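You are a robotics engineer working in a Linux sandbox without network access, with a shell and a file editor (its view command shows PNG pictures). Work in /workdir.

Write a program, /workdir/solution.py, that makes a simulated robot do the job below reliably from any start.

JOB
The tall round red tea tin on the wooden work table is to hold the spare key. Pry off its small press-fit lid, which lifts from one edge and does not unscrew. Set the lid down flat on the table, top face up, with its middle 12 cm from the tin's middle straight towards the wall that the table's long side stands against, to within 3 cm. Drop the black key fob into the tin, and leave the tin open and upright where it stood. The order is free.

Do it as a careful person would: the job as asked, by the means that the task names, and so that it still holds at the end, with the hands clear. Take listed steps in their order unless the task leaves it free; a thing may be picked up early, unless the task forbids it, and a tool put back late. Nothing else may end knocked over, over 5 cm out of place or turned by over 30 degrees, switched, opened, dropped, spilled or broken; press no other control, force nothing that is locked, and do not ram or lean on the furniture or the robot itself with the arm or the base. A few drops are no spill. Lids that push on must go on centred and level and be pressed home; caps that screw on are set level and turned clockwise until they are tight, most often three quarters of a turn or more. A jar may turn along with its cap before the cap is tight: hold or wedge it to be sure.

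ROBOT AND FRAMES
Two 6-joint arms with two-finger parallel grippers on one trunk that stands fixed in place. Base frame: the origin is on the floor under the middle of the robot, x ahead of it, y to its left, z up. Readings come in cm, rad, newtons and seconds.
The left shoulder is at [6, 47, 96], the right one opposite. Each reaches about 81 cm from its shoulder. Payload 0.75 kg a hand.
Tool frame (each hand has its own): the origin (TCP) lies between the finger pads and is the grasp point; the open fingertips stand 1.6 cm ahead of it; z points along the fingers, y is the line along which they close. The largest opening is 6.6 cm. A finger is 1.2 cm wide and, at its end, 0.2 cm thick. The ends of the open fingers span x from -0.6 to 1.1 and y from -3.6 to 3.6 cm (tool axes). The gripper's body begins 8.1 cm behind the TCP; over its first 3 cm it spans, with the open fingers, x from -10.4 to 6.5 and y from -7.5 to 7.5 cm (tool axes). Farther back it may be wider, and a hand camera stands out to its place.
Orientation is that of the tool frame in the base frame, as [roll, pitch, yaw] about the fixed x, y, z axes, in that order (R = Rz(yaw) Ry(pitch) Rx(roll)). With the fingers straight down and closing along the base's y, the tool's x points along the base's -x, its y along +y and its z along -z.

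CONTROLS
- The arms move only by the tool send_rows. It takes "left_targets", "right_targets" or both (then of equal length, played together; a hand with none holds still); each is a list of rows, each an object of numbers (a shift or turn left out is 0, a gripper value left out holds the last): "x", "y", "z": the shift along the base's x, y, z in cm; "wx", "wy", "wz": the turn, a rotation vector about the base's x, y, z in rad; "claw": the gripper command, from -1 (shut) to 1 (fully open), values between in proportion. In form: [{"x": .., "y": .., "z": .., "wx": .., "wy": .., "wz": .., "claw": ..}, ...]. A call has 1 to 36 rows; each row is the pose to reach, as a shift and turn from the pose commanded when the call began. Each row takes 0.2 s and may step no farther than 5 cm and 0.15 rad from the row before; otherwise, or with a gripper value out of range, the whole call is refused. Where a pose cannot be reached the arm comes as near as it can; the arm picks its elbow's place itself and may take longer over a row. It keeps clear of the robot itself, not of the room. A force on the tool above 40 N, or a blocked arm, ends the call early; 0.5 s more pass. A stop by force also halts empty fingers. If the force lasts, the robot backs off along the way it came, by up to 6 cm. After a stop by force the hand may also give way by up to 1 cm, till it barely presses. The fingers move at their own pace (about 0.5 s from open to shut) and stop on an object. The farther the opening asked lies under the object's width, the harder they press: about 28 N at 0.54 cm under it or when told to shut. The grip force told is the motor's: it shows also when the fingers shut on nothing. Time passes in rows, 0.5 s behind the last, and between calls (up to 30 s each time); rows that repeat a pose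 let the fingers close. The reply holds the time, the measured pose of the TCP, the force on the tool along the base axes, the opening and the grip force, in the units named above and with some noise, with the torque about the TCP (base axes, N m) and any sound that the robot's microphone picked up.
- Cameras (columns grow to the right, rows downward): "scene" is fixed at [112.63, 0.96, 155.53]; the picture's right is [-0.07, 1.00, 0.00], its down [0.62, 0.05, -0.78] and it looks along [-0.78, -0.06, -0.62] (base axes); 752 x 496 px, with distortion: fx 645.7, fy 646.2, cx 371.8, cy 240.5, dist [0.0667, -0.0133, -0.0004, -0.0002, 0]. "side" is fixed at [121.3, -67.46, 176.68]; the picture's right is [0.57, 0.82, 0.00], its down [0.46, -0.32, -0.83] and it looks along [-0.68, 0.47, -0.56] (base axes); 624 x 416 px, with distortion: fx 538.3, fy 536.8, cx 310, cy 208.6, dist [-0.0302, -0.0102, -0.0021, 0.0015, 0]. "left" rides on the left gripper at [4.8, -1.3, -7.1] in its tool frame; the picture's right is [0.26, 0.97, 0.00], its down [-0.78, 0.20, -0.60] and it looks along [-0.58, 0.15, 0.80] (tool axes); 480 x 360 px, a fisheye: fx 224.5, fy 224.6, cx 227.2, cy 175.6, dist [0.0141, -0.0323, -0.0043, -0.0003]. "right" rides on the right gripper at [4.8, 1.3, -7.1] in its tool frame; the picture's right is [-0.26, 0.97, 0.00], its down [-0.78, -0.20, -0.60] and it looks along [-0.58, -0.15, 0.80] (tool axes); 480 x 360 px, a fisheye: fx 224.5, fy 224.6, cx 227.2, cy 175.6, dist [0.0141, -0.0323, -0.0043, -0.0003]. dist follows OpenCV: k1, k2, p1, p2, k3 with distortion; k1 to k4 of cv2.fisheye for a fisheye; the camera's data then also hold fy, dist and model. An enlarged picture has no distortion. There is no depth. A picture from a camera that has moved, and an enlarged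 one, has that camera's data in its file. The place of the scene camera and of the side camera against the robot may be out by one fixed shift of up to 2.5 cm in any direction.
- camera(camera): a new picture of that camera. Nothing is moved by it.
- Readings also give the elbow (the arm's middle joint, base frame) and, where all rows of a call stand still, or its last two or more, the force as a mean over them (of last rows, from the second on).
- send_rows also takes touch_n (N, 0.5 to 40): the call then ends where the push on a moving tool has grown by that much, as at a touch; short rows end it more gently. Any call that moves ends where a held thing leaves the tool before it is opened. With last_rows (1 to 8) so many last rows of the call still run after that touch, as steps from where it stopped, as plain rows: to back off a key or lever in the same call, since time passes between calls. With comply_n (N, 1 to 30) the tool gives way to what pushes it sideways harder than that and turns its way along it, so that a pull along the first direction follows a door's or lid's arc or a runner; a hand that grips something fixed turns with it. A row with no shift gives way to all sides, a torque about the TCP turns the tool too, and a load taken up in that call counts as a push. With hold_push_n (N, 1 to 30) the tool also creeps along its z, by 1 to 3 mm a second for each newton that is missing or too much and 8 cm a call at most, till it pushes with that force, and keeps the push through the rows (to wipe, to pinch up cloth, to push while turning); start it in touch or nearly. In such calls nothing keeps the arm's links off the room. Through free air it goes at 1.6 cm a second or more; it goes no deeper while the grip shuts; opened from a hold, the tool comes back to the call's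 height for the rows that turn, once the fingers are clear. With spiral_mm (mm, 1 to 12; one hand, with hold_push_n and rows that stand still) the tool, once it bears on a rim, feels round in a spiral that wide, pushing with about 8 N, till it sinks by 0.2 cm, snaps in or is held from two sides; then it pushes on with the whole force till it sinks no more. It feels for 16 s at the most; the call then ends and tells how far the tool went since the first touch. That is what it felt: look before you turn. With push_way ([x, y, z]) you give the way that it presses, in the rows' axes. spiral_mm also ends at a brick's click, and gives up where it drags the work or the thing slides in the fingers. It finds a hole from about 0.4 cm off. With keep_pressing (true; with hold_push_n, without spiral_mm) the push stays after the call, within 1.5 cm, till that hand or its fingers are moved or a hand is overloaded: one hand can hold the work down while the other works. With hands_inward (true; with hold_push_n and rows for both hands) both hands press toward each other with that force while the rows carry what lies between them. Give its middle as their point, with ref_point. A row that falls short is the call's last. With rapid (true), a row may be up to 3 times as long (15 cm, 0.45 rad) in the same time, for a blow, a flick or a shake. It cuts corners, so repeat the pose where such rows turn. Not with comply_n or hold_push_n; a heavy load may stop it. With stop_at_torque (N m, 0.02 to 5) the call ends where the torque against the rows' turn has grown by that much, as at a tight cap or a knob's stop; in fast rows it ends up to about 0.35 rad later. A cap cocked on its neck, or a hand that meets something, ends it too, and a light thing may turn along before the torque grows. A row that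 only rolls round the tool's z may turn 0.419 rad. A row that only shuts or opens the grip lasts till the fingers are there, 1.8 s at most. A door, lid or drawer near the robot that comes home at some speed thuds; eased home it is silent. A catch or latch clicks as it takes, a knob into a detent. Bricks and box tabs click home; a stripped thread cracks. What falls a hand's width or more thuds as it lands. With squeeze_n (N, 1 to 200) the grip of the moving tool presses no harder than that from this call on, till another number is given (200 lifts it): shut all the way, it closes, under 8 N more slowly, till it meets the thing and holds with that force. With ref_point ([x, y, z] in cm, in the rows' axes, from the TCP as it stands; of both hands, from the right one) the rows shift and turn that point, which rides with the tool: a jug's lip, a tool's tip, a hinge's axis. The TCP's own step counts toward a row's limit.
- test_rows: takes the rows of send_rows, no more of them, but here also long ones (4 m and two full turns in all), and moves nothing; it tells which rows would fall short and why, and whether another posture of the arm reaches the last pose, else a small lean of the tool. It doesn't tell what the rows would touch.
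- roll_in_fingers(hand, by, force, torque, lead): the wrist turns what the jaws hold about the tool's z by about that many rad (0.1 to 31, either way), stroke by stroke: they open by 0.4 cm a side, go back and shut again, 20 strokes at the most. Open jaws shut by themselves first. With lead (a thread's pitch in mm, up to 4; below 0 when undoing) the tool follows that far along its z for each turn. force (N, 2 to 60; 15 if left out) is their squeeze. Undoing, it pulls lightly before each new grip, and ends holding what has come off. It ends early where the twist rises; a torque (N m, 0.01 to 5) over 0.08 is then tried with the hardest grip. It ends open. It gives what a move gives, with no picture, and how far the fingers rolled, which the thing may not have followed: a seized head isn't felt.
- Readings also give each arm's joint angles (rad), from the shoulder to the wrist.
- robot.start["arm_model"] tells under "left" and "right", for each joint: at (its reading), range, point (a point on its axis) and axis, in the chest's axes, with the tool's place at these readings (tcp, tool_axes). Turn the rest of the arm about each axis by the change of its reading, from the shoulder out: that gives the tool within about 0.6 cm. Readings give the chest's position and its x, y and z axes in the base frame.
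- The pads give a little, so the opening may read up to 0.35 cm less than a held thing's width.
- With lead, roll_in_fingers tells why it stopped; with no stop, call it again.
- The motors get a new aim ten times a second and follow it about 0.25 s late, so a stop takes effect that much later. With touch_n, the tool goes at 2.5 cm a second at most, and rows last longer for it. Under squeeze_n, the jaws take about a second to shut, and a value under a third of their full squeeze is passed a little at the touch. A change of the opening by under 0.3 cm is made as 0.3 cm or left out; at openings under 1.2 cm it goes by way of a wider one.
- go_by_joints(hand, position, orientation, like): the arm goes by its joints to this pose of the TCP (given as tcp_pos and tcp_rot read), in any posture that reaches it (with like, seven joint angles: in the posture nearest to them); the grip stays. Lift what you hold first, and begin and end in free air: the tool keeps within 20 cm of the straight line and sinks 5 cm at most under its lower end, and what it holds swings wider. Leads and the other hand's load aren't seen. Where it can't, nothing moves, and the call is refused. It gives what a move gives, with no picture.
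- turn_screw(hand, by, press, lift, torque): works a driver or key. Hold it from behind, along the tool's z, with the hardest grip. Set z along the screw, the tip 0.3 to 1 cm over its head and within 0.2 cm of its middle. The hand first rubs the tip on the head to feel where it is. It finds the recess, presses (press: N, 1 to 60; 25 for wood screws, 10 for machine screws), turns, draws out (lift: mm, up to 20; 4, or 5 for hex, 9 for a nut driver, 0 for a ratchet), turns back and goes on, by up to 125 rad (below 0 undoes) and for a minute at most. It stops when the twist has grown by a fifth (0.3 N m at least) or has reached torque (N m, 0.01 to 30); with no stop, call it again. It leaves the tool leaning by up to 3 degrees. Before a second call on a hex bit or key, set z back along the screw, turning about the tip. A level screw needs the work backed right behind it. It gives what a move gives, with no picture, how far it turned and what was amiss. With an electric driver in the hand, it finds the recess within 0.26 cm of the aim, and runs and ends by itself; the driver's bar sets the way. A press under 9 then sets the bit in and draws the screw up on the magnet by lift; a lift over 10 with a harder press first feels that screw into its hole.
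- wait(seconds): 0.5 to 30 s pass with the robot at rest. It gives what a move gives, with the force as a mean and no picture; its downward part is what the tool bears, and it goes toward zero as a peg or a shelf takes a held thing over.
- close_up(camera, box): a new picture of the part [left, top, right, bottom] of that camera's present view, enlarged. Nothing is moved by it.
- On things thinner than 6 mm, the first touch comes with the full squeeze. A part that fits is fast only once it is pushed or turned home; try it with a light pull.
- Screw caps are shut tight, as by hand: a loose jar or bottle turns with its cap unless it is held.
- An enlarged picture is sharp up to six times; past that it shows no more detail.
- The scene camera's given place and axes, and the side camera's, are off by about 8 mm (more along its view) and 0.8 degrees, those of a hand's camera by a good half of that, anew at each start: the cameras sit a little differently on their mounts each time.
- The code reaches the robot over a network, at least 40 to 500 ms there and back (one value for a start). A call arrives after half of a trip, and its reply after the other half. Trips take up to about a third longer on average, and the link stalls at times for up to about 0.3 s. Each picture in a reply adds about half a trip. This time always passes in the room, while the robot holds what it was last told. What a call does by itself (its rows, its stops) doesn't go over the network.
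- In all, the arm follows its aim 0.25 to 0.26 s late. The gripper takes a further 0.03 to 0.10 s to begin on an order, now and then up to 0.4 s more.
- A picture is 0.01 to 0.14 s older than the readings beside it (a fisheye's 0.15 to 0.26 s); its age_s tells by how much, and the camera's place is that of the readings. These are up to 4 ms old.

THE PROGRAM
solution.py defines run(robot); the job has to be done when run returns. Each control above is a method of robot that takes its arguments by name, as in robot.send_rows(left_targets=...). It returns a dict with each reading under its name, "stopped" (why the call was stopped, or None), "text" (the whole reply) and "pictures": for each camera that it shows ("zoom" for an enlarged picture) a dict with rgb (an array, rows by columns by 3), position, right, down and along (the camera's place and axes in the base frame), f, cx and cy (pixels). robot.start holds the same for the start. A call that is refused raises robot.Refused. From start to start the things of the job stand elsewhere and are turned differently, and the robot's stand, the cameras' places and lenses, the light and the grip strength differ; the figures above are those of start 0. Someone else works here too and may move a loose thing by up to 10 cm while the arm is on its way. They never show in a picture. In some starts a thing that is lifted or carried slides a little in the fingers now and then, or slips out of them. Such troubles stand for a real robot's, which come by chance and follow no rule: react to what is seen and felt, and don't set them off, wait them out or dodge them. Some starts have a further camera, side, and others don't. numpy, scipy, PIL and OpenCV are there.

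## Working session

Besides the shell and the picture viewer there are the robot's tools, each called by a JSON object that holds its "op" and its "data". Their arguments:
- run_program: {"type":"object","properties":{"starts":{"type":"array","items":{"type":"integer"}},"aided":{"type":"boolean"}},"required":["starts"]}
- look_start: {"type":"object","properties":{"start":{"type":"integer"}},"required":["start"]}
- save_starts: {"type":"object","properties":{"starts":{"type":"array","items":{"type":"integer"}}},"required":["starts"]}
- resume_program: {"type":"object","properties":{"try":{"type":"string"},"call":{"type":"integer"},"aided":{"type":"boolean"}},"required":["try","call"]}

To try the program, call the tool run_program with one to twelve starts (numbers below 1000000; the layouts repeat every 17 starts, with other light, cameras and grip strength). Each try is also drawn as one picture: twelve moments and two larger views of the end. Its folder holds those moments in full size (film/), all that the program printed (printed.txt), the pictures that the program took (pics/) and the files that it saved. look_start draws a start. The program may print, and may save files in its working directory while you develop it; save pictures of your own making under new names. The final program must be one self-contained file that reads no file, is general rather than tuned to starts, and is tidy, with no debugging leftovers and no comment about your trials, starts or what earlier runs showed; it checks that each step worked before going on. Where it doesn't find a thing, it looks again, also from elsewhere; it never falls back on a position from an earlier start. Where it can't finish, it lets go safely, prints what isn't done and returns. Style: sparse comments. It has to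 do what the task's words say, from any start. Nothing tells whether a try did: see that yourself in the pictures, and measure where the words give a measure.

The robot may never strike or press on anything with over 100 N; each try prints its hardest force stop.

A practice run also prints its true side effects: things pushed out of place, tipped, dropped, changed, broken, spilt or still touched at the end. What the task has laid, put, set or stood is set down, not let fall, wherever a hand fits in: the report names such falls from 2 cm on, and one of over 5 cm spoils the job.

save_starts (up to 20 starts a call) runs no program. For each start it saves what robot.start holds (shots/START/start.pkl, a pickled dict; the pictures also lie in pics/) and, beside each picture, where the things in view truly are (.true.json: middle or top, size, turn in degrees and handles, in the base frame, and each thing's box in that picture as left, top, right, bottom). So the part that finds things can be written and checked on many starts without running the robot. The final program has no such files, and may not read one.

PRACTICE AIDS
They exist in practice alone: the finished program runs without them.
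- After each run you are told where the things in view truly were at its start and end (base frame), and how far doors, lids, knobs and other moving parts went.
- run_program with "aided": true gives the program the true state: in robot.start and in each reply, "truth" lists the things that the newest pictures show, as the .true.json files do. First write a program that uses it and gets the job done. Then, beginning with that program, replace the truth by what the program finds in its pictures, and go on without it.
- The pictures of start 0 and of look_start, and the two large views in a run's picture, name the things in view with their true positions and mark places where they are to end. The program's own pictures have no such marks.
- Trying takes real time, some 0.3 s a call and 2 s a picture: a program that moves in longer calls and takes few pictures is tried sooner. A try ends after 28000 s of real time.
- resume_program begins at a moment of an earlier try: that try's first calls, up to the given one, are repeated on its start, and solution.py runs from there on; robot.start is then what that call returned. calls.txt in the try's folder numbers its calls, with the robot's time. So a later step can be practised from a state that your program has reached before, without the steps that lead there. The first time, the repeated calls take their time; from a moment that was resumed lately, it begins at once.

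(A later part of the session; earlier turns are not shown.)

{"op": "resume_program", "data": {"try": "011_start12", "call": 19, "aided": true}}

```text
start 12: the program ran to its end; ended at 47 s after 20 calls; force stops 0; side effects: round caddy/cap is still touched; picture: runs/013_start12/film.png
truly, at the start (base frame, cm): round red tea caddy middle [61.5, 17.0, 87.3], turned -180.0 degrees; round red tea caddy lid middle [61.5, 17.0, 95.9], turned -180.0 degrees; work table top [105.0, 40.5, 78.0], turned -180.0 degrees; key fob middle [46.6, -3.1, 78.7], turned -12.0 degrees; round caddy top [61.5, 17.0, 78.4], turned -180.0 degrees
truly, at the end (base frame, cm): round red tea caddy middle [62.1, 16.9, 87.3], turned 173.0 degrees; round red tea caddy lid middle [61.4, 16.5, 98.7], turned 174.0 degrees; work table top [105.0, 40.5, 78.0], turned -180.0 degrees; key fob middle [46.6, -3.1, 78.7], turned -12.0 degrees; round caddy top [62.1, 16.9, 78.4], turned 173.0 degrees; small highlighter middle [81.2, 1.0, 78.6], turned -180.0 degrees; left work table drawer middle [70.7, 10.6, 66.2], slid to 0.0 (shut 0.0, open 33.0); bristles middle [65.6, 47.4, 81.0], turned to -0.9 degrees (shut -50.0, open 50.0); bristles middle [65.6, 47.4, 79.0], turned to 0.0 degrees (shut -50.0, open 50.0); bristles middle [65.6, 53.1, 81.0], turned to -0.9 degrees (shut -50.0, open 50.0); bristles middle [65.6, 53.1, 79.0], turned to 0.0 degrees (shut -50.0, open 50.0)
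truly, parts that move: left work table drawer slides from 0 (shut) to 330 (open) mm: 0 at the start, 0 to 0 on the way, 0 at the end; bristles turns from -50 (shut) to 50 (open) degrees: -0.9 at the start, -0.9 to -0.9 on the way, -0.9 at the end; bristles turns from -50 (shut) to 50 (open) degrees: 0 at the start, 0 to 0 on the way, 0 at the end; bristles turns from -50 (shut) to 50 (open) degrees: -0.9 at the start, -0.9 to -0.9 on the way, -0.9 at the end; bristles turns from -50 (shut) to 50 (open) degrees: 0 at the start, 0 to 0 on the way, 0 at the end
press 4.5 rot 0.01 drift -0.09 0.93 dz -0.04 Fz 26 Fa -1 M -0.10 o 5.18 T [62.0, 16.7, 87.4] 2 L [62.3, 16.4, 96.0] 2 
0 rot 0.02 drift 0.03 0.94 dz -0.04 Fz 23 Fa -2 M -0.28 o 5.18 T [62.0, 16.6, 87.4] 2 L [62.3, 16.3, 96.0] 2 
1 rot 0.05 drift 0.12 0.95 dz -0.06 Fz 24 Fa -1 M -0.43 o 5.18 T [62.0, 16.5, 87.5] 2 L [62.2, 16.2, 96.0] 3 
2 rot 0.08 drift 0.04 0.89 dz -0.29 Fz 21 Fa 0 M -0.48 o 5.24 T [62.0, 16.6, 87.4] 2 L [62.1, 16.3, 96.0] 2 
3 rot 0.10 drift 0.23 0.89 dz -0.27 Fz 23 Fa 0 M -0.77 o 5.24 T [62.0, 16.5, 87.4] 2 L [62.0, 16.1, 96.0] 2 
4 rot 0.12 drift 0.47 1.01 dz -0.24 Fz 21 Fa 1 M -1.10 o 5.24 T [61.9, 16.3, 87.5] 3 L [62.0, 15.8, 96.1] 3 
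5 rot 0.13 drift 0.59 1.05 dz -0.20 Fz 21 Fa 2 M -1.51 o 5.24 T [61.9, 16.3, 87.5] 4 L [61.9, 15.7, 96.1] 4 
6 rot 0.15 drift 0.26 1.07 dz -0.14 Fz 25 Fa 5 M -1.62 o 5.29 T [62.0, 16.4, 87.5] 3 L [62.1, 16.0, 96.1] 3 
7 rot 0.20 drift -0.25 1.14 dz 0.01 Fz 24 Fa 3 M -1.24 o 5.24 T [62.2, 16.7, 87.4] 2 L [62.4, 16.3, 96.3] 8 heard: pop
unpress rot 0.24 drift -0.00 0.07 dz 0.29 Fz -0 Fa -0 M -0.11 o 5.21 T [61.8, 16.8, 87.4] 2 L [61.4, 16.7, 96.5] 10 heard: pop
up1 rot 0.24 drift 0.06 0.03 dz 1.09 Fz -7 Fa -2 M 0.05 o 5.21 T [61.8, 16.9, 87.4] 2 L [61.4, 16.7, 97.3] 11 heard: pop
up3 rot 0.00 drift 0.43 0.12 dz 2.24 Fz -8 Fa 1 M 0.07 o 5.21 T [62.1, 16.9, 87.3] 0 L [61.4, 16.5, 98.6] 4 heard: pop
```

```bash
cd /workdir/dev; ls; cat build.sh; cat p_head.py p_kin2.py
```

```text
build.sh
cal_f.py
cal_f2.py
cal_k.py
cal_t.py
clean.py
e1.py
e2.py
e3.py
e4.py
e5.py
e6.py
fit0.py
kin.py
lg.sh
lib0.py
m0.py
m1.py
mont.py
mv.py
p_arm.py
p_arm0.py
p_arm2.py
p_cam.py
p_const.py
p_head.py
p_job.py
p_kin.py
p_kin2.py
p_room.py
p_room2.py
p_see.py
par.py
reach.py
t_btn.py
t_fob.py
t_glob.py
t_mask.py
t_near.py
t_wall.py
tail.py
x.py
x_pry.py
#!/bin/bash
cd /workdir/dev
cat p_head.py p_kin2.py p_see.py p_room2.py p_arm2.py p_job.py > clean.py
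if [ "$1" = final ]; then cp clean.py ../solution.py; else
(cat clean.py; echo 'DEV_WRAP="survey open_tin pry lay_lid move_lid drop_fob plan_lid plan_fob take flip_lid shift_fob"'; cat tail.py; [ -n "$1" ] && cat $1) > ../solution.py; fi
python3 -m pyflakes clean.py 2>/dev/null; python3 -c "import ast;ast.parse(open('/workdir/solution.py').read())"; wc -l clean.py
"""Opens a tea tin, lays its lid aside and drops a key fob in. Lengths are in cm, angles in rad."""
from collections import namedtuple
from functools import cached_property, partial
from itertools import product

import cv2
import numpy as np
from scipy import ndimage
from scipy.optimize import least_squares
from scipy.spatial.transform import Rotation

UP = np.array([0.0, 0.0, 1.0])
LEVEL = np.array([1.0, 1.0, 0.0])
ROW_KEYS = ("x", "y", "z", "wx", "wy", "wz")

UPPER_ARM, FOREARM, HAND, ELBOW_BEND = 30.594, 30.0, 20.0, np.arctan2(6, 30)
PLATFORM_FRONT, PLATFORM_TOP = 16.0, 83.5
OPEN = 6.6
PAD = np.array([0.45, 0.0, 0.9])
FINGER_EDGES = np.array([[(-1.88, 0.525, -3.26), (-0.046, 0, 1.55)], [(-0.046, 0, 1.55), (0.93, 0, 1.55)],
                         [(0.93, 0.167, 1.55), (1.56, 1.72, -1.76)]])
FINGER_ROOT = np.array([(1.6, 0.3, -1.76), (1.9, 3.4, -4), (1.9, 4.2, -5.2), (2, 0.8, -6.5), (-2.3, 0.8, -7)])

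TABLE_TOP = 78.0
TIN_RADIUS, TIN_HEIGHT, NECK_RADIUS = 4.4, 18.6, 2.43
LID_RADIUS, LID_HEIGHT, LID_SEAT = 2.7, 2.2, -0.7
FOB_HALF = np.array([3.41, 1.7, 0.75])
LID_DISTANCE = 12.0
LID_GRIP, FOB_GRIP, FOB_DEPTH = 0.6, (1.0, 0.45), 2.0

CELL = 0.25
GRID = np.stack(np.meshgrid(np.arange(10, 120, CELL), np.arange(-80, 80, CELL), indexing="ij"), -1)


class Trouble(Exception):
    pass


def unit(v):
    v = np.asarray(v, float)
    return v / np.linalg.norm(v, axis=-1, keepdims=True)


def turn(vector):
    return Rotation.from_rotvec(vector).as_matrix()


def turn_between(start, end):
    return Rotation.from_matrix(end @ start.T).as_rotvec()


def rot_y(a):
    c, s = np.cos(a), np.sin(a)
    return np.array([[c, 0, s], [0, 1, 0], [-s, 0, c]])


def rot_z(a):
    c, s = np.cos(a), np.sin(a)
    return np.array([[c, -s, 0], [s, c, 0], [0, 0, 1]])


def leaning(azimuth, lean, flipped=False):
    """Tool axes with the fingers leaning from straight down towards the azimuth and closing level.
    The hand camera is under the fingers, or over them if flipped."""
    return rot_z(azimuth) @ rot_y(np.pi - lean) @ rot_z(np.pi * flipped)


def forward(q, shoulder):
    """TCP, tool axes and elbow for the joint angles q."""
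    elbow = shoulder + UPPER_ARM * (rot_z(q[0]) @ rot_y(q[1] + ELBOW_BEND))[:, 2]
    forearm = rot_z(q[0]) @ rot_y(q[1] + q[2])
    axes = forearm @ rot_z(q[3]) @ rot_y(q[4]) @ rot_z(q[5])
    return elbow + FOREARM * forearm[:, 2] + HAND * axes[:, 2], axes, elbow


def inverse(p, axes, shoulder):
    """Joint angles with the elbow up and the wrist bent forwards, as near to the pose as the arm reaches."""
    w = p - HAND * axes[:, 2] - shoulder
    d = np.clip(np.linalg.norm(w), 5, UPPER_ARM + FOREARM - 0.02)
    lift = np.arccos((UPPER_ARM ** 2 + d * d - FOREARM ** 2) / (2 * UPPER_ARM * d))
    fold = np.pi - np.arccos((UPPER_ARM ** 2 + FOREARM ** 2 - d * d) / (2 * UPPER_ARM * FOREARM))
    q0 = np.arctan2(w[1], w[0])
    q1 = np.arctan2(np.hypot(w[0], w[1]), w[2]) - lift - ELBOW_BEND
    q2 = fold + ELBOW_BEND
    m = (rot_z(q0) @ rot_y(q1 + q2)).T @ axes
    return np.array([q0, q1, q2, np.arctan2(m[1, 2], m[0, 2]), np.arccos(np.clip(m[2, 2], -1, 1)),
                     np.arctan2(m[2, 1], -m[2, 0])])
```

```bash
cd /workdir/dev; cat p_see.py p_room2.py
```

```text
def blur(image, sigma):
    return cv2.GaussianBlur(image, (0, 0), sigma)


def sample(image, uv):
    flat = uv.reshape(-1, 2)
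    return ndimage.map_coordinates(image, [flat[:, 1], flat[:, 0]], order=1, mode="nearest").reshape(uv.shape[:-1])


class View:
    """A picture with its camera model and a mask of the parts that nothing known hides."""

    def __init__(self, picture):
        self.rgb = np.asarray(picture["rgb"], np.float32)
        self.origin = np.array(picture["position"], float)
        self.axes = np.column_stack([picture["right"], picture["down"], picture["along"]])
        self.focal = np.array([picture["f"], picture.get("fy", picture["f"])], float)
        self.centre = np.array([picture["cx"], picture["cy"]], float)
        self.model, self.dist = picture.get("model"), picture.get("dist")
        self.size = np.array(self.rgb.shape[1::-1])
        self.free = np.pad(np.ones(self.size[::-1] - 6, np.uint8), 3)

    @cached_property
    def red(self):
        r, g, b = np.moveaxis(blur(self.rgb, 1.0), -1, 0)
        return np.minimum(r - g, r - 2 * g + b) / (r + 12)

    @cached_property
    def dark(self):
        return -0.4 * np.log(blur(self.rgb, 1.0)[..., :2].mean(-1) + 15)

    def project(self, points):
        c = (np.asarray(points, float) - self.origin) @ self.axes
        xy = c[..., :2] / np.maximum(c[..., 2:], 0.05)
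        r2 = (xy ** 2).sum(-1, keepdims=True) + 1e-12
        if self.model == "fisheye":
            angle = np.arctan(np.sqrt(r2))
            xy = xy / np.sqrt(r2) * angle * np.polyval([*self.dist[::-1], 1], angle ** 2)
        elif self.model:
            k1, k2, p1, p2, k3 = self.dist
            r2 = np.minimum(r2, 1.5)
            mixed = 2 * (np.clip(xy, -1, 1) @ [p2, p1])[..., None]
            xy = xy * (np.polyval([k3, k2, k1, 1], r2) + mixed) + r2 * [p2, p1]
        return np.where(c[..., 2:] > 0, xy, 100 * xy + 1) * self.focal + self.centre

    def pixels_per_cm(self, point):
        return self.focal[0] / np.linalg.norm(point - self.origin)

    def sees(self, uv):
        u, v = np.moveaxis(np.clip(uv.round(), 0, self.size - 1).astype(int), -1, 0)
        return self.free[v, u] > 0

    def hide(self, points, margin=3):
        ahead = (points - self.origin) @ self.axes[:, 2] > 0.5
        if ahead.any():
            hull = cv2.convexHull(self.project(points[ahead]).round().astype(np.int32))
            cv2.fillConvexPoly(self.free, hull, 0)
            cv2.polylines(self.free, [hull], True, 0, 2 * margin)

    def from_above(self, image, height):
        """An image of this view as a map of the level plane at that height, and the cells that it shows."""
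        uv = self.project(np.dstack([GRID, np.full(GRID.shape[:2], height)])).astype(np.float32)
        return cv2.remap(image, uv, None, cv2.INTER_LINEAR), self.sees(uv)


def rings(*profile):
    around = np.linspace(0, 2 * np.pi, 64, endpoint=False)
    return np.concatenate([np.c_[r * np.cos(around), r * np.sin(around), np.full(64, z)] for r, z in profile])


def rounded_box(half, corner, edge):
    points = []
    for a, e in product(np.radians(np.arange(7.5, 360, 15)), np.radians([-90, -65, -40, -15, 15, 40, 65, 90])):
        way = np.array([np.cos(a), np.sin(a), np.sin(e)])
        radius = corner - edge + edge * np.cos(e)
        points.append(np.sign(way) * (half - [corner, corner, edge]) + way * [radius, radius, edge])
    return np.array(points)


# The tin's origin is the middle of its mouth; the lid's and the fob's is their middle.
TIN_BODY = rings((TIN_RADIUS, -TIN_HEIGHT), (TIN_RADIUS, -3.9), (4.22, -3.4), (3.85, -2.6), (2.93, -1.95))
TIN_NECK = rings((NECK_RADIUS, -1.9), (NECK_RADIUS, 0))
LID = rings((LID_RADIUS, -LID_HEIGHT / 2), (LID_RADIUS, LID_HEIGHT / 2))
TIN_HULL = 1.05 * np.r_[TIN_BODY, LID + LID_SEAT * UP]
FOB = rounded_box(FOB_HALF, 0.6, 0.5)
FOB_BUTTONS = [np.array([(x + a, b, 0.8) for a, b in product((-0.54, 0.54), (-0.81, 0.81))]) for x in (-1.63, 0, 1.63)]


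def outline(view, points, place, axes):
    """Points along the outline of a convex body, in its own axes, and their outward normals in the picture."""
    points = points[(place + points @ axes.T - view.origin) @ view.axes[:, 2] > 1.5]
    if len(points) < 3:
        return np.zeros((0, 3)), np.zeros((0, 2))
    loop = points[cv2.convexHull(view.project(place + points @ axes.T).astype(np.float32), returnPoints=False)[:, 0]]
    loop = np.r_[loop, loop[:1]]
    lengths = np.r_[0, np.cumsum(np.linalg.norm(np.diff(loop, axis=0), axis=1) + 1e-9)]
    at = np.arange(0.05, lengths[-1], 0.12)
    here, ahead = (np.column_stack([np.interp(s, lengths, c) for c in loop.T]) for s in (at, at + 0.01))
    along = view.project(place + ahead @ axes.T) - view.project(place + here @ axes.T)
    return here, unit(along[:, ::-1] * [1, -1] + 1e-12)


def covered(view, points, body, place, axes):
    """Which of the points lie within the body's outline in the picture."""
    hull = cv2.convexHull(view.project(place + body @ axes.T).astype(np.float32))
    return np.array([cv2.pointPolygonTest(hull, tuple(uv), True) > -3
                     for uv in view.project(place + points @ axes.T).tolist()], bool)


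def tin_edges(view, place, axes, closed):
    """The red edges of the tin: its upper body, its top, the gold band on its shoulder and its mouth."""
    top = LID + LID_SEAT * UP if closed else TIN_NECK
    eye = (view.origin - place) @ axes
    points, normals = outline(view, TIN_BODY, place, axes)
    keep = (points[:, 2] > -11) & ~covered(view, points, top, place, axes)
    parts = [(points[keep], normals[keep])]
    points, normals = outline(view, top, place, axes)
    keep = ~covered(view, points, TIN_BODY, place, axes)
    parts.append((points[keep], normals[keep]))
    bands = [((2.93, -1.95), -1)] + ([((LID_RADIUS, -1.75), 1)] if closed else [((2.61, -1.75), 1), ((2.23, 0), -1)])
    for band, sign in bands:
        points, normals = outline(view, rings(band), place, axes)
        keep = (unit(points * LEVEL) * unit((eye - points) * LEVEL)).sum(1) > 0.05
        parts.append((points[keep], sign * normals[keep]))
    return parts


def lid_edges(view, place, axes):
    return [outline(view, LID, place, axes)]


def fob_edges(view, place, axes, held=False, buttons=True):
    """The fob's outline and buttons. On the table its lower edges are lost in its shadow and mirror image."""
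    points, normals = outline(view, FOB, place, axes)
    keep = held | (points[:, 2] > -0.3)
    parts = [(points[keep], normals[keep])]
    if buttons and unit(view.origin - place) @ axes[:, 2] > 0.2:
        parts += [(p, -n) for p, n in (outline(view, button, place, axes) for button in FOB_BUTTONS)]
    return parts


def finger_edges(view, place, axes, opening):
    parts = []
    for (a, b), side in product(FINGER_EDGES, (1, -1)):
        points = (np.linspace(a, b, 22)[1:-1] + [0, opening / 2, 0]) * [1, side, 1]
        along = side * np.gradient(view.project(place + points @ axes.T), axis=0)
        parts.append((points, unit(along[:, ::-1] * [1, -1])))
    return parts


def nearest_edges(view, cue, uv, normals, reach):
    """Where the cue drops most along each normal, and by how much."""
    def profile(image, offsets):
        at = uv[:, None] + offsets[..., None] * normals[:, None]
        return sum(sample(image, at + k * normals[:, None, ::-1] * [1, -1]) for k in (-1.5, 0, 1.5)) / 3

    steps = np.arange(-reach - 2, reach + 2.1, 0.5)
    values = profile(cue, steps[None])
    drops, steps = values[:, :-8] - values[:, 8:], steps[4:-4]
    best = np.argmax(drops * (1 - 0.5 * (steps / reach) ** 2), axis=1)
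    fine = np.arange(-3, 3.1, 0.5)
    colours = np.stack([profile(view.rgb[..., c], steps[best, None] + fine) for c in range(3)], -1)
    weights = ((colours[:, 2:] - colours[:, :-2]) ** 2).sum(-1) + 1e-9
    offsets = steps[best] + weights @ fine[1:-1] / weights.sum(1)
    return uv + offsets[:, None] * normals, drops.max(1)


# turns: how far the shape may be turned about its own axes from where it is expected.
Shape = namedtuple("Shape", "name cue edges radius turns")
CLOSED_TIN = Shape("tin", "red", partial(tin_edges, closed=True), 7, (0.06, 0.06, 0.001))
OPEN_TIN = Shape("tin", "red", partial(tin_edges, closed=False), 7, (0.06, 0.06, 0.001))
LOOSE_LID = Shape("lid", "red", lid_edges, 4, (0.06, 0.06, 0.001))
FOB_FACE_UP = Shape("fob", "dark", fob_edges, 5, (0.06, 0.06, 0.1))
FOB_FACE_DOWN = FOB_FACE_UP._replace(edges=partial(fob_edges, buttons=False))

# shown: share of the edges in view; match: share of these that were found; doubt: uncertainty of the place.
Sighting = namedtuple("Sighting", "shape place axes shown match doubt", defaults=(np.eye(3), 0.0, 0.0, np.inf))


def fit(view, guess, reach, turns=None):
    """Moves a guessed sighting by up to reach (one number, or one for each base axis) onto the picture's edges."""
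    shape, place, axes = guess[:3]
    cue, turns, reach = getattr(view, shape.cue), turns or shape.turns, np.broadcast_to(reach, 3)

    def edges_at(x):
        pose = place + x[:3], axes @ turn(x[3:])
        points, normals = (np.concatenate(part) for part in zip(*shape.edges(view, *pose)))
        return points, normals, pose[0] + points @ pose[1].T

    spread = np.r_[reach / 2, turns]
    scale = view.pixels_per_cm(place)
    step = max(reach.max() / 10, 0.12)
    probe = max(step * scale, 2.5)
    across = np.arange(-reach.max(), reach.max() + 0.01, step)
    depths = np.linspace(-1, 1, 7) * reach.max() * (scale * reach.max() > 0.02 * view.focal[0])
    ray = unit(place - view.origin)
    right = unit(np.cross(view.axes[:, 1], ray))
    shifts = np.array(list(product(across, across, np.unique(depths)))) @ [right, np.cross(ray, right), ray]
    best, x = -np.inf, np.zeros(6)
    for yaw in np.linspace(-2, 2, 1 + 2 * int(turns[2] / 0.05)) * turns[2] * (turns[2] >= 0.05):
        _, normals, world = edges_at(np.r_[np.zeros(5), yaw])
        few = slice(None, None, len(world) // 60 + 1)
        uv, out = view.project(world[few] + shifts[:, None]), probe * normals[few]
        drop = np.clip(sample(cue, uv - out) - sample(cue, uv + out), -0.3, 0.3)
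        score = (drop * view.sees(uv - out) * view.sees(uv + out)).sum(1) / (len(out) + 1)
        score -= 0.01 * ((shifts / reach.max()) ** 2).sum(1)
        if score.max() > best:
            best, x = score.max(), np.r_[shifts[score.argmax()], 0, 0, yaw]

    for window in np.maximum(np.array([1.6, 1.0, 0.6, 0.3, 0]) * probe, 3):
        points, normals, world = edges_at(x)
        uv = view.project(world)
        visible = view.sees(uv)
        found, strength = nearest_edges(view, cue, uv, normals, window)
        use = visible & view.sees(found) & (strength > 0.07)
        if use.sum() < 15:
            return Sighting(shape, place, axes)

        def errors(x):
            uv = view.project(place + x[:3] + points[use] @ (axes @ turn(x[3:])).T)
            return ((uv - found[use]) * normals[use]).sum(1)

        soft = window / 4
        result = least_squares(lambda x: np.r_[soft * np.arcsinh(errors(x) / soft), 2 * x / spread], x, x_scale=spread)
        x = result.x
    good = np.abs(errors(x)) < max(1.5, 0.07 * scale)
    covariance = 4 * np.linalg.inv(result.jac.T @ result.jac)
    return Sighting(shape, place + x[:3], axes @ turn(x[3:]), visible.mean(), good.sum() / visible.sum(),
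                    np.sqrt(np.trace(covariance[:3, :3])))


def track(view, last, reach, doubt=0.4):
    seen = fit(view, last, reach)
    if seen.match < 0.55 or seen.doubt > doubt:
        raise Trouble(f"the {last.shape.name} is not where it was")
    return seen


def red_patches(view, height, least, most):
    """Middles of the red patches whose area, taken at that height, lies within the limits."""
    red, seen = view.from_above(view.red, height)
    mask = cv2.morphologyEx(((red > 0.2) & seen).astype(np.uint8), cv2.MORPH_OPEN, np.ones((5, 5)))
    count, labels, stats, _ = cv2.connectedComponentsWithStats(cv2.morphologyEx(mask, cv2.MORPH_CLOSE, np.ones((7, 7))))
    return [np.r_[GRID[labels == k].mean(0), height] for k in range(1, count)
            if least < stats[k, cv2.CC_STAT_AREA] * CELL ** 2 < most]


def tin_guesses(view):
    return [(place + (TIN_HEIGHT - 11) * UP, np.eye(3)) for place in red_patches(view, TABLE_TOP + 11, 60, 600)]


def lid_guesses(view):
    return [(place, np.eye(3)) for place in red_patches(view, TABLE_TOP + LID_HEIGHT / 2, 8, 70)]


def woodiness(rgb):
    r, g, b = np.moveaxis(rgb, -1, 0)
    return np.minimum(2 * (r - g), 1.5 * (g - b)) / (r + 15)


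def fob_guesses(view):
    """Places and axes of the dark oblongs that lie on wood, the most fob-like first."""
    rgb, seen = view.from_above(blur(view.rgb, 0.7), TABLE_TOP + 1)
    around = cv2.morphologyEx(blur(rgb[..., 0], 1.5) * seen, cv2.MORPH_CLOSE, np.ones((33, 33)))
    dark = np.where(seen, np.clip((1 - rgb[..., 0] / (around + 3)) / 0.7, 0, 1), 0.4).astype(np.float32)
    wood = np.where(seen, woodiness(rgb) > 0.1, 0.5).astype(np.float32)
    patch = np.stack(np.meshgrid(*[np.arange(-24, 25) * CELL] * 2, indexing="ij"), -1)
    yaws, scores = np.arange(18) * np.pi / 18, []
    for yaw in yaws:
        beyond = (np.abs(patch @ rot_z(yaw)[:2, :2]) - FOB_HALF[:2]).max(-1)
        rim, border = ((band / band.sum()).astype(np.float32) for band in
                       ((beyond < -0.1) & (beyond > -0.9), (beyond > 0.6) & (beyond < 1.6)))
        scores.append(cv2.filter2D(dark, -1, rim - border) * (cv2.filter2D(wood, -1, border - rim) > 0.3))
    score = np.max(scores, axis=0)
    peaks = np.argwhere((score == ndimage.maximum_filter(score, 25)) & (score > 0.35))
    return [(np.r_[GRID[i, j], TABLE_TOP + FOB_HALF[2]], rot_z(yaws[np.argmax([s[i, j] for s in scores])]))
            for i, j in sorted(peaks, key=lambda peak: -score[tuple(peak)])]


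def find_wall(views, tin):
    """Unit vector towards the wall and the wall's distance along it. The grain tells the table's long way and its
    edges the exact angle. The long side at the wall is the one farther out, as the wall must pass clear of the robot."""
    grain, cells, borders = 0j, [], []
    for view in views:
        rgb, seen = view.from_above(view.rgb, TABLE_TOP)
        wood = ndimage.binary_opening((woodiness(blur(rgb, 1.5)) > 0.1) & seen, np.ones((9, 9)))
        labels = ndimage.label(wood)[0]
        wood = np.isin(labels, labels[wood & (np.linalg.norm(GRID - tin[:2], axis=-1) < 25)])
        inner = ndimage.minimum_filter(wood, 11)
        slope = np.gradient(blur(np.log(rgb.sum(-1) + 20), 1.5))
        slope = (slope[0] + 1j * slope[1])[inner]
        grain += (slope ** 2 / (np.abs(slope) ** 2 + 1e-4)).sum()
        cells.append(GRID[wood])
        borders.append(GRID[wood & ~ndimage.minimum_filter(wood, 3) & ndimage.minimum_filter(seen, 7, mode="constant")])
    cells = np.concatenate(cells)
    if len(cells) * CELL ** 2 < 500:
        return None

    def straightness(angle):
        return sum((ndimage.gaussian_filter1d(1.0 * np.histogram(across, 1200, (-150, 150))[0], 2) ** 2).sum()
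                   for border in borders for across in (border @ rot_z(angle)[:2, :2]).T)

    normal = rot_z(max(np.angle(grain) / 2 + np.linspace(-0.15, 0.15, 31), key=straightness))[:, 0]
    low, high = np.percentile(cells @ normal[:2], [0.3, 99.7])
    return (normal, high) if high > -low else (-normal, -low)


def hand_balls(opening):
    """Balls (x, y, z, radius) that cover a hand, in tool axes; the first eight are the fingers."""
    finger = [(0.45, 0.1, 1.05, 0.55), (0.3, 0.6, -0.6, 1.1), (0.2, 1.2, -2.8, 1.9), (0.2, 1.6, -5.5, 2.6)]
    balls = [(x, side * (y + opening / 2), z, r) for x, y, z, r in finger for side in (-1, 1)]
    balls += [(0, y, -9.3, 3.0) for y in (-5.5, -2.75, 0, 2.75, 5.5)]
    balls += [(5.0, y, -8.3, 1.9) for y in (-1.3, 1.3)]
    balls += [(-4.5, 0, -11.5, 2.5), (-8.3, -1, -11.3, 2.9), (-8.3, 1, -11.3, 2.9)]
    balls += [(0, 0, z, 3.8) for z in (-13.5, -17, -20.5)]
    return np.array(balls)


class Room:
    """What the arms have to keep clear of: the table, the robot's platform, the wall and the things, as posts."""

    def __init__(self):
        self.wall = None
        self.posts = {}

    def gaps(self, centres, radii, ignore=None):
        x, z = centres[:, 0], centres[:, 2]
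        gaps = [z - TABLE_TOP, np.hypot(np.maximum(x - PLATFORM_FRONT, 0), np.maximum(z - PLATFORM_TOP, 0)) - 1]
        if self.wall is not None:
            gaps.append(self.wall[1] - centres @ self.wall[0])
        for name, (places, radius, height) in self.posts.items():
            if name != ignore:
                side = np.linalg.norm(centres[:, None, :2] - np.atleast_2d(places)[:, :2], axis=2).min(1) - radius
                gaps.append(np.hypot(np.maximum(side, 0), np.maximum(z - TABLE_TOP - height, 0)))
        return np.min(gaps, axis=0) - radii
```

```bash
cd /workdir/dev; cat p_arm2.py
```

```text
class Arm:
    """One arm. Its joints have dead play from friction, which every command makes up for."""

    def __init__(self, robot, hand, room):
        self.robot, self.hand, self.room = robot, hand, room
        self.shoulder = np.add(robot.start["arm_model"][hand]["point"][1], robot.start["chest position"])
        self.home = self.shoulder + [24, 0, 20], leaning(0, 0)
        self.other = self.camera = None
        self.load = np.zeros((0, 4))
        self.unit_play = np.array([2.0, 13.0, 7.0, 3.0, 3.0, 3.5]) * 1e-3
        self.lag, self.side = np.zeros(6), np.zeros(6)
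        self.sounds = ""
        self.read(robot.start)

    def read(self, reply):
        self.p = np.array(reply[self.hand + "_tcp_pos"], float)
        self.axes = Rotation.from_euler("xyz", reply[self.hand + "_tcp_rot"]).as_matrix()
        self.opening, self.force = reply[self.hand + "_opening"], reply[self.hand + "_wrist_force"]
        self.q = inverse(self.p, self.axes, self.shoulder)
        self.sounds += " ".join(line for line in reply["text"].split("\n") if line.startswith("heard"))

    def balls(self, q, opening=None):
        p, axes, elbow = forward(q, self.shoulder)
        hand = np.r_[hand_balls(self.opening if opening is None else opening), self.load]
        forearm = np.linspace(p - HAND * axes[:, 2], elbow, 7)[1:]
        return np.r_[p + hand[:, :3] @ axes.T, forearm], np.r_[hand[:, 3], [3.5] * 6]

    def clearance(self, q, handling=None):
        """Least distance from anything; the fingers and their load may come near what they are handling."""
        centres, radii = self.balls(q, OPEN if handling else None)
        gaps = self.room.gaps(centres, radii)
        if handling:
            near = np.r_[0:8, len(radii) - 6 - len(self.load):len(radii) - 6]
            gaps[near] = self.room.gaps(centres[near] + 2 * UP, radii[near], ignore=handling)
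        others, other_radii = self.other.balls(self.other.q)
        between = np.linalg.norm(centres[:, None] - others, axis=2) - radii[:, None] - other_radii
        return min(gaps.min(), between.min() - 2)

    def strain(self, p, axes, handling=None, allowance=0.0):
        """How near a pose is to the arm's limits and to obstacles; infinite if it can't be taken."""
        reach = np.linalg.norm(p - HAND * axes[:, 2] - self.shoulder)
        q = inverse(p, axes, self.shoulder)
        slack = np.array([(59.6 + allowance - reach) / 4.5, (reach - 20) / 8, (1.19 - q[1]) / 0.15, (2.85 - abs(q[3])) / 0.6,
                          (q[4] - 0.3) / 0.45, (2.12 - q[4]) / 0.25, (2.85 - abs(q[5])) / 0.5, 1])
        if slack.min() > 0:
            slack[-1] = (self.clearance(q, handling) - 0.8 + allowance) / 2.5
        return 3 * (np.maximum(1 - slack, 0) ** 2).sum() if slack.min() > 0 else np.inf

    def play_factor(self, q):
        p, _, elbow = forward(q, self.shoulder)
        lever = np.linalg.norm((p + elbow - 2 * self.shoulder)[:2])
        return np.array([1, np.clip(0.25 + lever / 85, 0.55, 1.4), 1, 1, 1, 1])

    def send(self, rows, **options):
        reply = self.robot.send_rows(**{self.hand + "_targets": rows}, **options)
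        self.read(reply)
        if reply["stopped"]:
            self.lag, self.side = np.zeros(6), np.zeros(6)
            raise Trouble(f"the {self.hand} arm stopped: {reply['stopped']}")

    def nudge(self, shift, spin=(0, 0, 0), about=None):
        """Changes the command as it stands, whatever the arm is pressing on."""
        n = int(max(np.linalg.norm(shift) / 0.6, np.linalg.norm(spin) / 0.025)) + 1
        rows = [dict(zip(ROW_KEYS, (np.r_[shift, spin] * k / n).tolist())) for k in range(1, n + 1)]
        self.send(rows, **({} if about is None else {"ref_point": (about - self.p).tolist()}))

    def follow(self, path, free=True):
        for first in range(0, len(path), 36):
            part = path[first:first + 36]
            start, lag, last, rows = self.q, self.lag, self.q, []
            p0, axes0, _ = forward(start + lag, self.shoulder)
            for q in part:
                way = np.sign(q - last) * (np.abs(q - last) > 1.5e-3)
                lag = np.where(way == 0, lag, way * np.maximum(self.unit_play * self.play_factor(q), way * lag))
                last = np.where(way == 0, last, q)
                p, axes, _ = forward(q + lag, self.shoulder)
                rows.append(dict(zip(ROW_KEYS, np.r_[p - p0, turn_between(axes0, axes)].tolist())))
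            self.send(rows)
            self.note_play(lag + part[-1] - self.q, self.q - start, lag, free and len(path) <= 3)

    def note_play(self, lag, moved, aimed, learn):
        factor = self.play_factor(self.q)
        play = self.unit_play * factor
        sliding = np.abs(moved) > 3e-3
        way = np.sign(aimed)
        if learn:
            seen = np.where(sliding & (way * self.side < 0) & (way * moved > 0), 0.46 * (play + way * lag), play)
            self.unit_play = np.clip(0.5 * (play + seen) / factor, 1e-3, [0.006, 0.03, 0.018, 0.008, 0.008, 0.008])
            play = self.unit_play * factor
        self.side = np.where(sliding, way, self.side)
        self.lag = np.where(sliding, way * play, np.clip(lag, -2.2 * play - 2e-3, 2.2 * play + 2e-3))

    def line(self, p, axes=None, step=1.2, free=True):
        w = np.zeros(3) if axes is None else turn_between(self.axes, axes)
        n = int(max(np.linalg.norm(p - self.p) / step, np.linalg.norm(w) / 0.06)) + 1
        self.follow([inverse(self.p + (p - self.p) * k / n, turn(w * k / n) @ self.axes, self.shoulder)
                     for k in range(1, n + 1)], free)

    def settle(self, p, axes, within=0.12):
        for _ in range(7):
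            if np.linalg.norm(p - self.p) < within and np.linalg.norm(turn_between(self.axes, axes)) < 0.02:
                return
            self.line(p, axes)
        if np.linalg.norm(p - self.p) > within + 0.4:
            raise Trouble(f"the {self.hand} hand does not get to its place")

    def sweep(self, start, end):
        """Joint angles from start to end in steps that make rows of a calm pace."""
        probe = [forward(q, self.shoulder) for q in np.linspace(start, end, 7)]
        n = max(max(np.linalg.norm(b[0] - a[0]) / 2.4, np.linalg.norm(turn_between(a[1], b[1])) / 0.09)
                for a, b in zip(probe, probe[1:]))
        return list(np.linspace(start, end, int(max(6 * n, np.abs(end - start).max() / 0.1)) + 2)[1:])

    def travel(self, p, axes):
        """Goes to a pose through free air, by way of a detour if the direct way is not clear."""
        goal = inverse(p, axes, self.shoulder)
        ends = [(forward(q, self.shoulder)[0], self.clearance(q) - 0.4) for q in (self.q, goal)]

        def clear(q):
            at = forward(q, self.shoulder)[0]
            return self.clearance(q) > min(4.0, *(gap + 0.25 * np.linalg.norm(at - end) for end, gap in ends))

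        rng = np.random.default_rng(0)
        for attempt in range(150):
            stops = [self.q, goal]
            if attempt:
                scatter = rng.normal(size=(2, 3)) * min(attempt / 5, 8) + UP * rng.uniform(2, 22, (2, 1))
                stops[1:1] = [inverse(a + shift, b, self.shoulder)
                              for (a, b), shift in zip([(self.p, self.axes), (p, axes)], scatter)]
                if not all(np.isfinite(self.strain(*forward(q, self.shoulder)[:2])) for q in stops[1:3]):
                    continue
            path = [q for a, b in zip(stops, stops[1:]) for q in self.sweep(a, b)]
            if all(clear(q) for q in path):
                self.follow(path)
                return self.settle(p, axes, within=0.6)
        raise Trouble(f"the {self.hand} arm has no clear way")

    def grip(self, claw):
        self.send([{"claw": claw}] * 3)

    def touch_down(self, most):
        """Lowers the hand in small steps until it stops following them."""
        moves = []
        while len(moves) * 0.35 < most and (len(moves) < 3 or sum(moves[-2:]) > 0.25):
            height = self.p[2]
            self.line(self.p - 0.35 * UP, free=False)
            moves.append(height - self.p[2])
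        self.line(self.p + 0.1 * UP, free=False)

    def release(self):
        self.grip(1)
        self.load = np.zeros((0, 4))

    def park(self):
        if self.opening < OPEN - 0.3:
            self.release()
        if np.linalg.norm(self.p - self.home[0]) > 3:
            self.travel(*self.home)


class Camera:
    """A fixed camera, or that of the given arm. Its views have the robot masked out."""

    def __init__(self, robot, name, arms, arm=None):
        self.robot, self.name, self.arms, self.arm = robot, name, arms, arm
        self.shift = np.zeros(3)
        self.lens = self.mount = None

    def prepare(self):
        """Learns the lens. A hand camera sits a little off its told place, and the fingertips show by how much."""
        arm, lens = self.arm, View(self.robot.camera(camera=self.name)["pictures"][self.name])
        if arm:
            shape = Shape("fingers", "dark", partial(finger_edges, opening=arm.opening), 5, (1e-4,) * 3)
            fingers = fit(lens, Sighting(shape, arm.p, arm.axes), 1.8)
            if fingers.match < 0.5:
                raise Trouble(f"the {self.name} camera does not show its fingers")
            self.shift = (arm.p - fingers.place) @ arm.axes
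            self.mount = (lens.origin - arm.p) @ arm.axes, arm.axes.T @ lens.axes
        self.lens = lens

    def view(self, point=None, radius=None):
        """The whole picture, or a close-up of what lies within the radius round the point."""
        arm = self.arm
        if self.lens is None:
            self.prepare()
        if arm:
            self.lens.origin, self.lens.axes = arm.p + arm.axes @ self.mount[0], arm.axes @ self.mount[1]
        shift = arm.axes @ self.shift if arm else self.shift
        if point is None:
            view = View(self.robot.camera(camera=self.name)["pictures"][self.name])
        else:
            half = np.clip(radius * self.lens.pixels_per_cm(point - shift), 30, 150)
            middle = np.clip(self.lens.project(point - shift), half / 2, self.lens.size - half / 2)
            box = np.clip([middle - half, middle + half], 0, self.lens.size).astype(int).ravel().tolist()
            view = View(self.robot.close_up(camera=self.name, box=box)["pictures"]["zoom"])
        view.origin += shift
        self.mask(view)
        return view

    def mask(self, view):
        for arm in self.arms:
            if arm is self.arm:
                finger = np.r_[FINGER_EDGES.reshape(-1, 3), FINGER_ROOT] + [0, arm.opening / 2, 0]
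                for side in (1, -1):
                    view.hide(arm.p + finger * [1, side, 1] @ arm.axes.T)
            else:
                for centre, radius in zip(*arm.balls(arm.q)):
                    view.hide(centre + rings((radius + 0.5, 0))[::4] @ view.axes.T)
```

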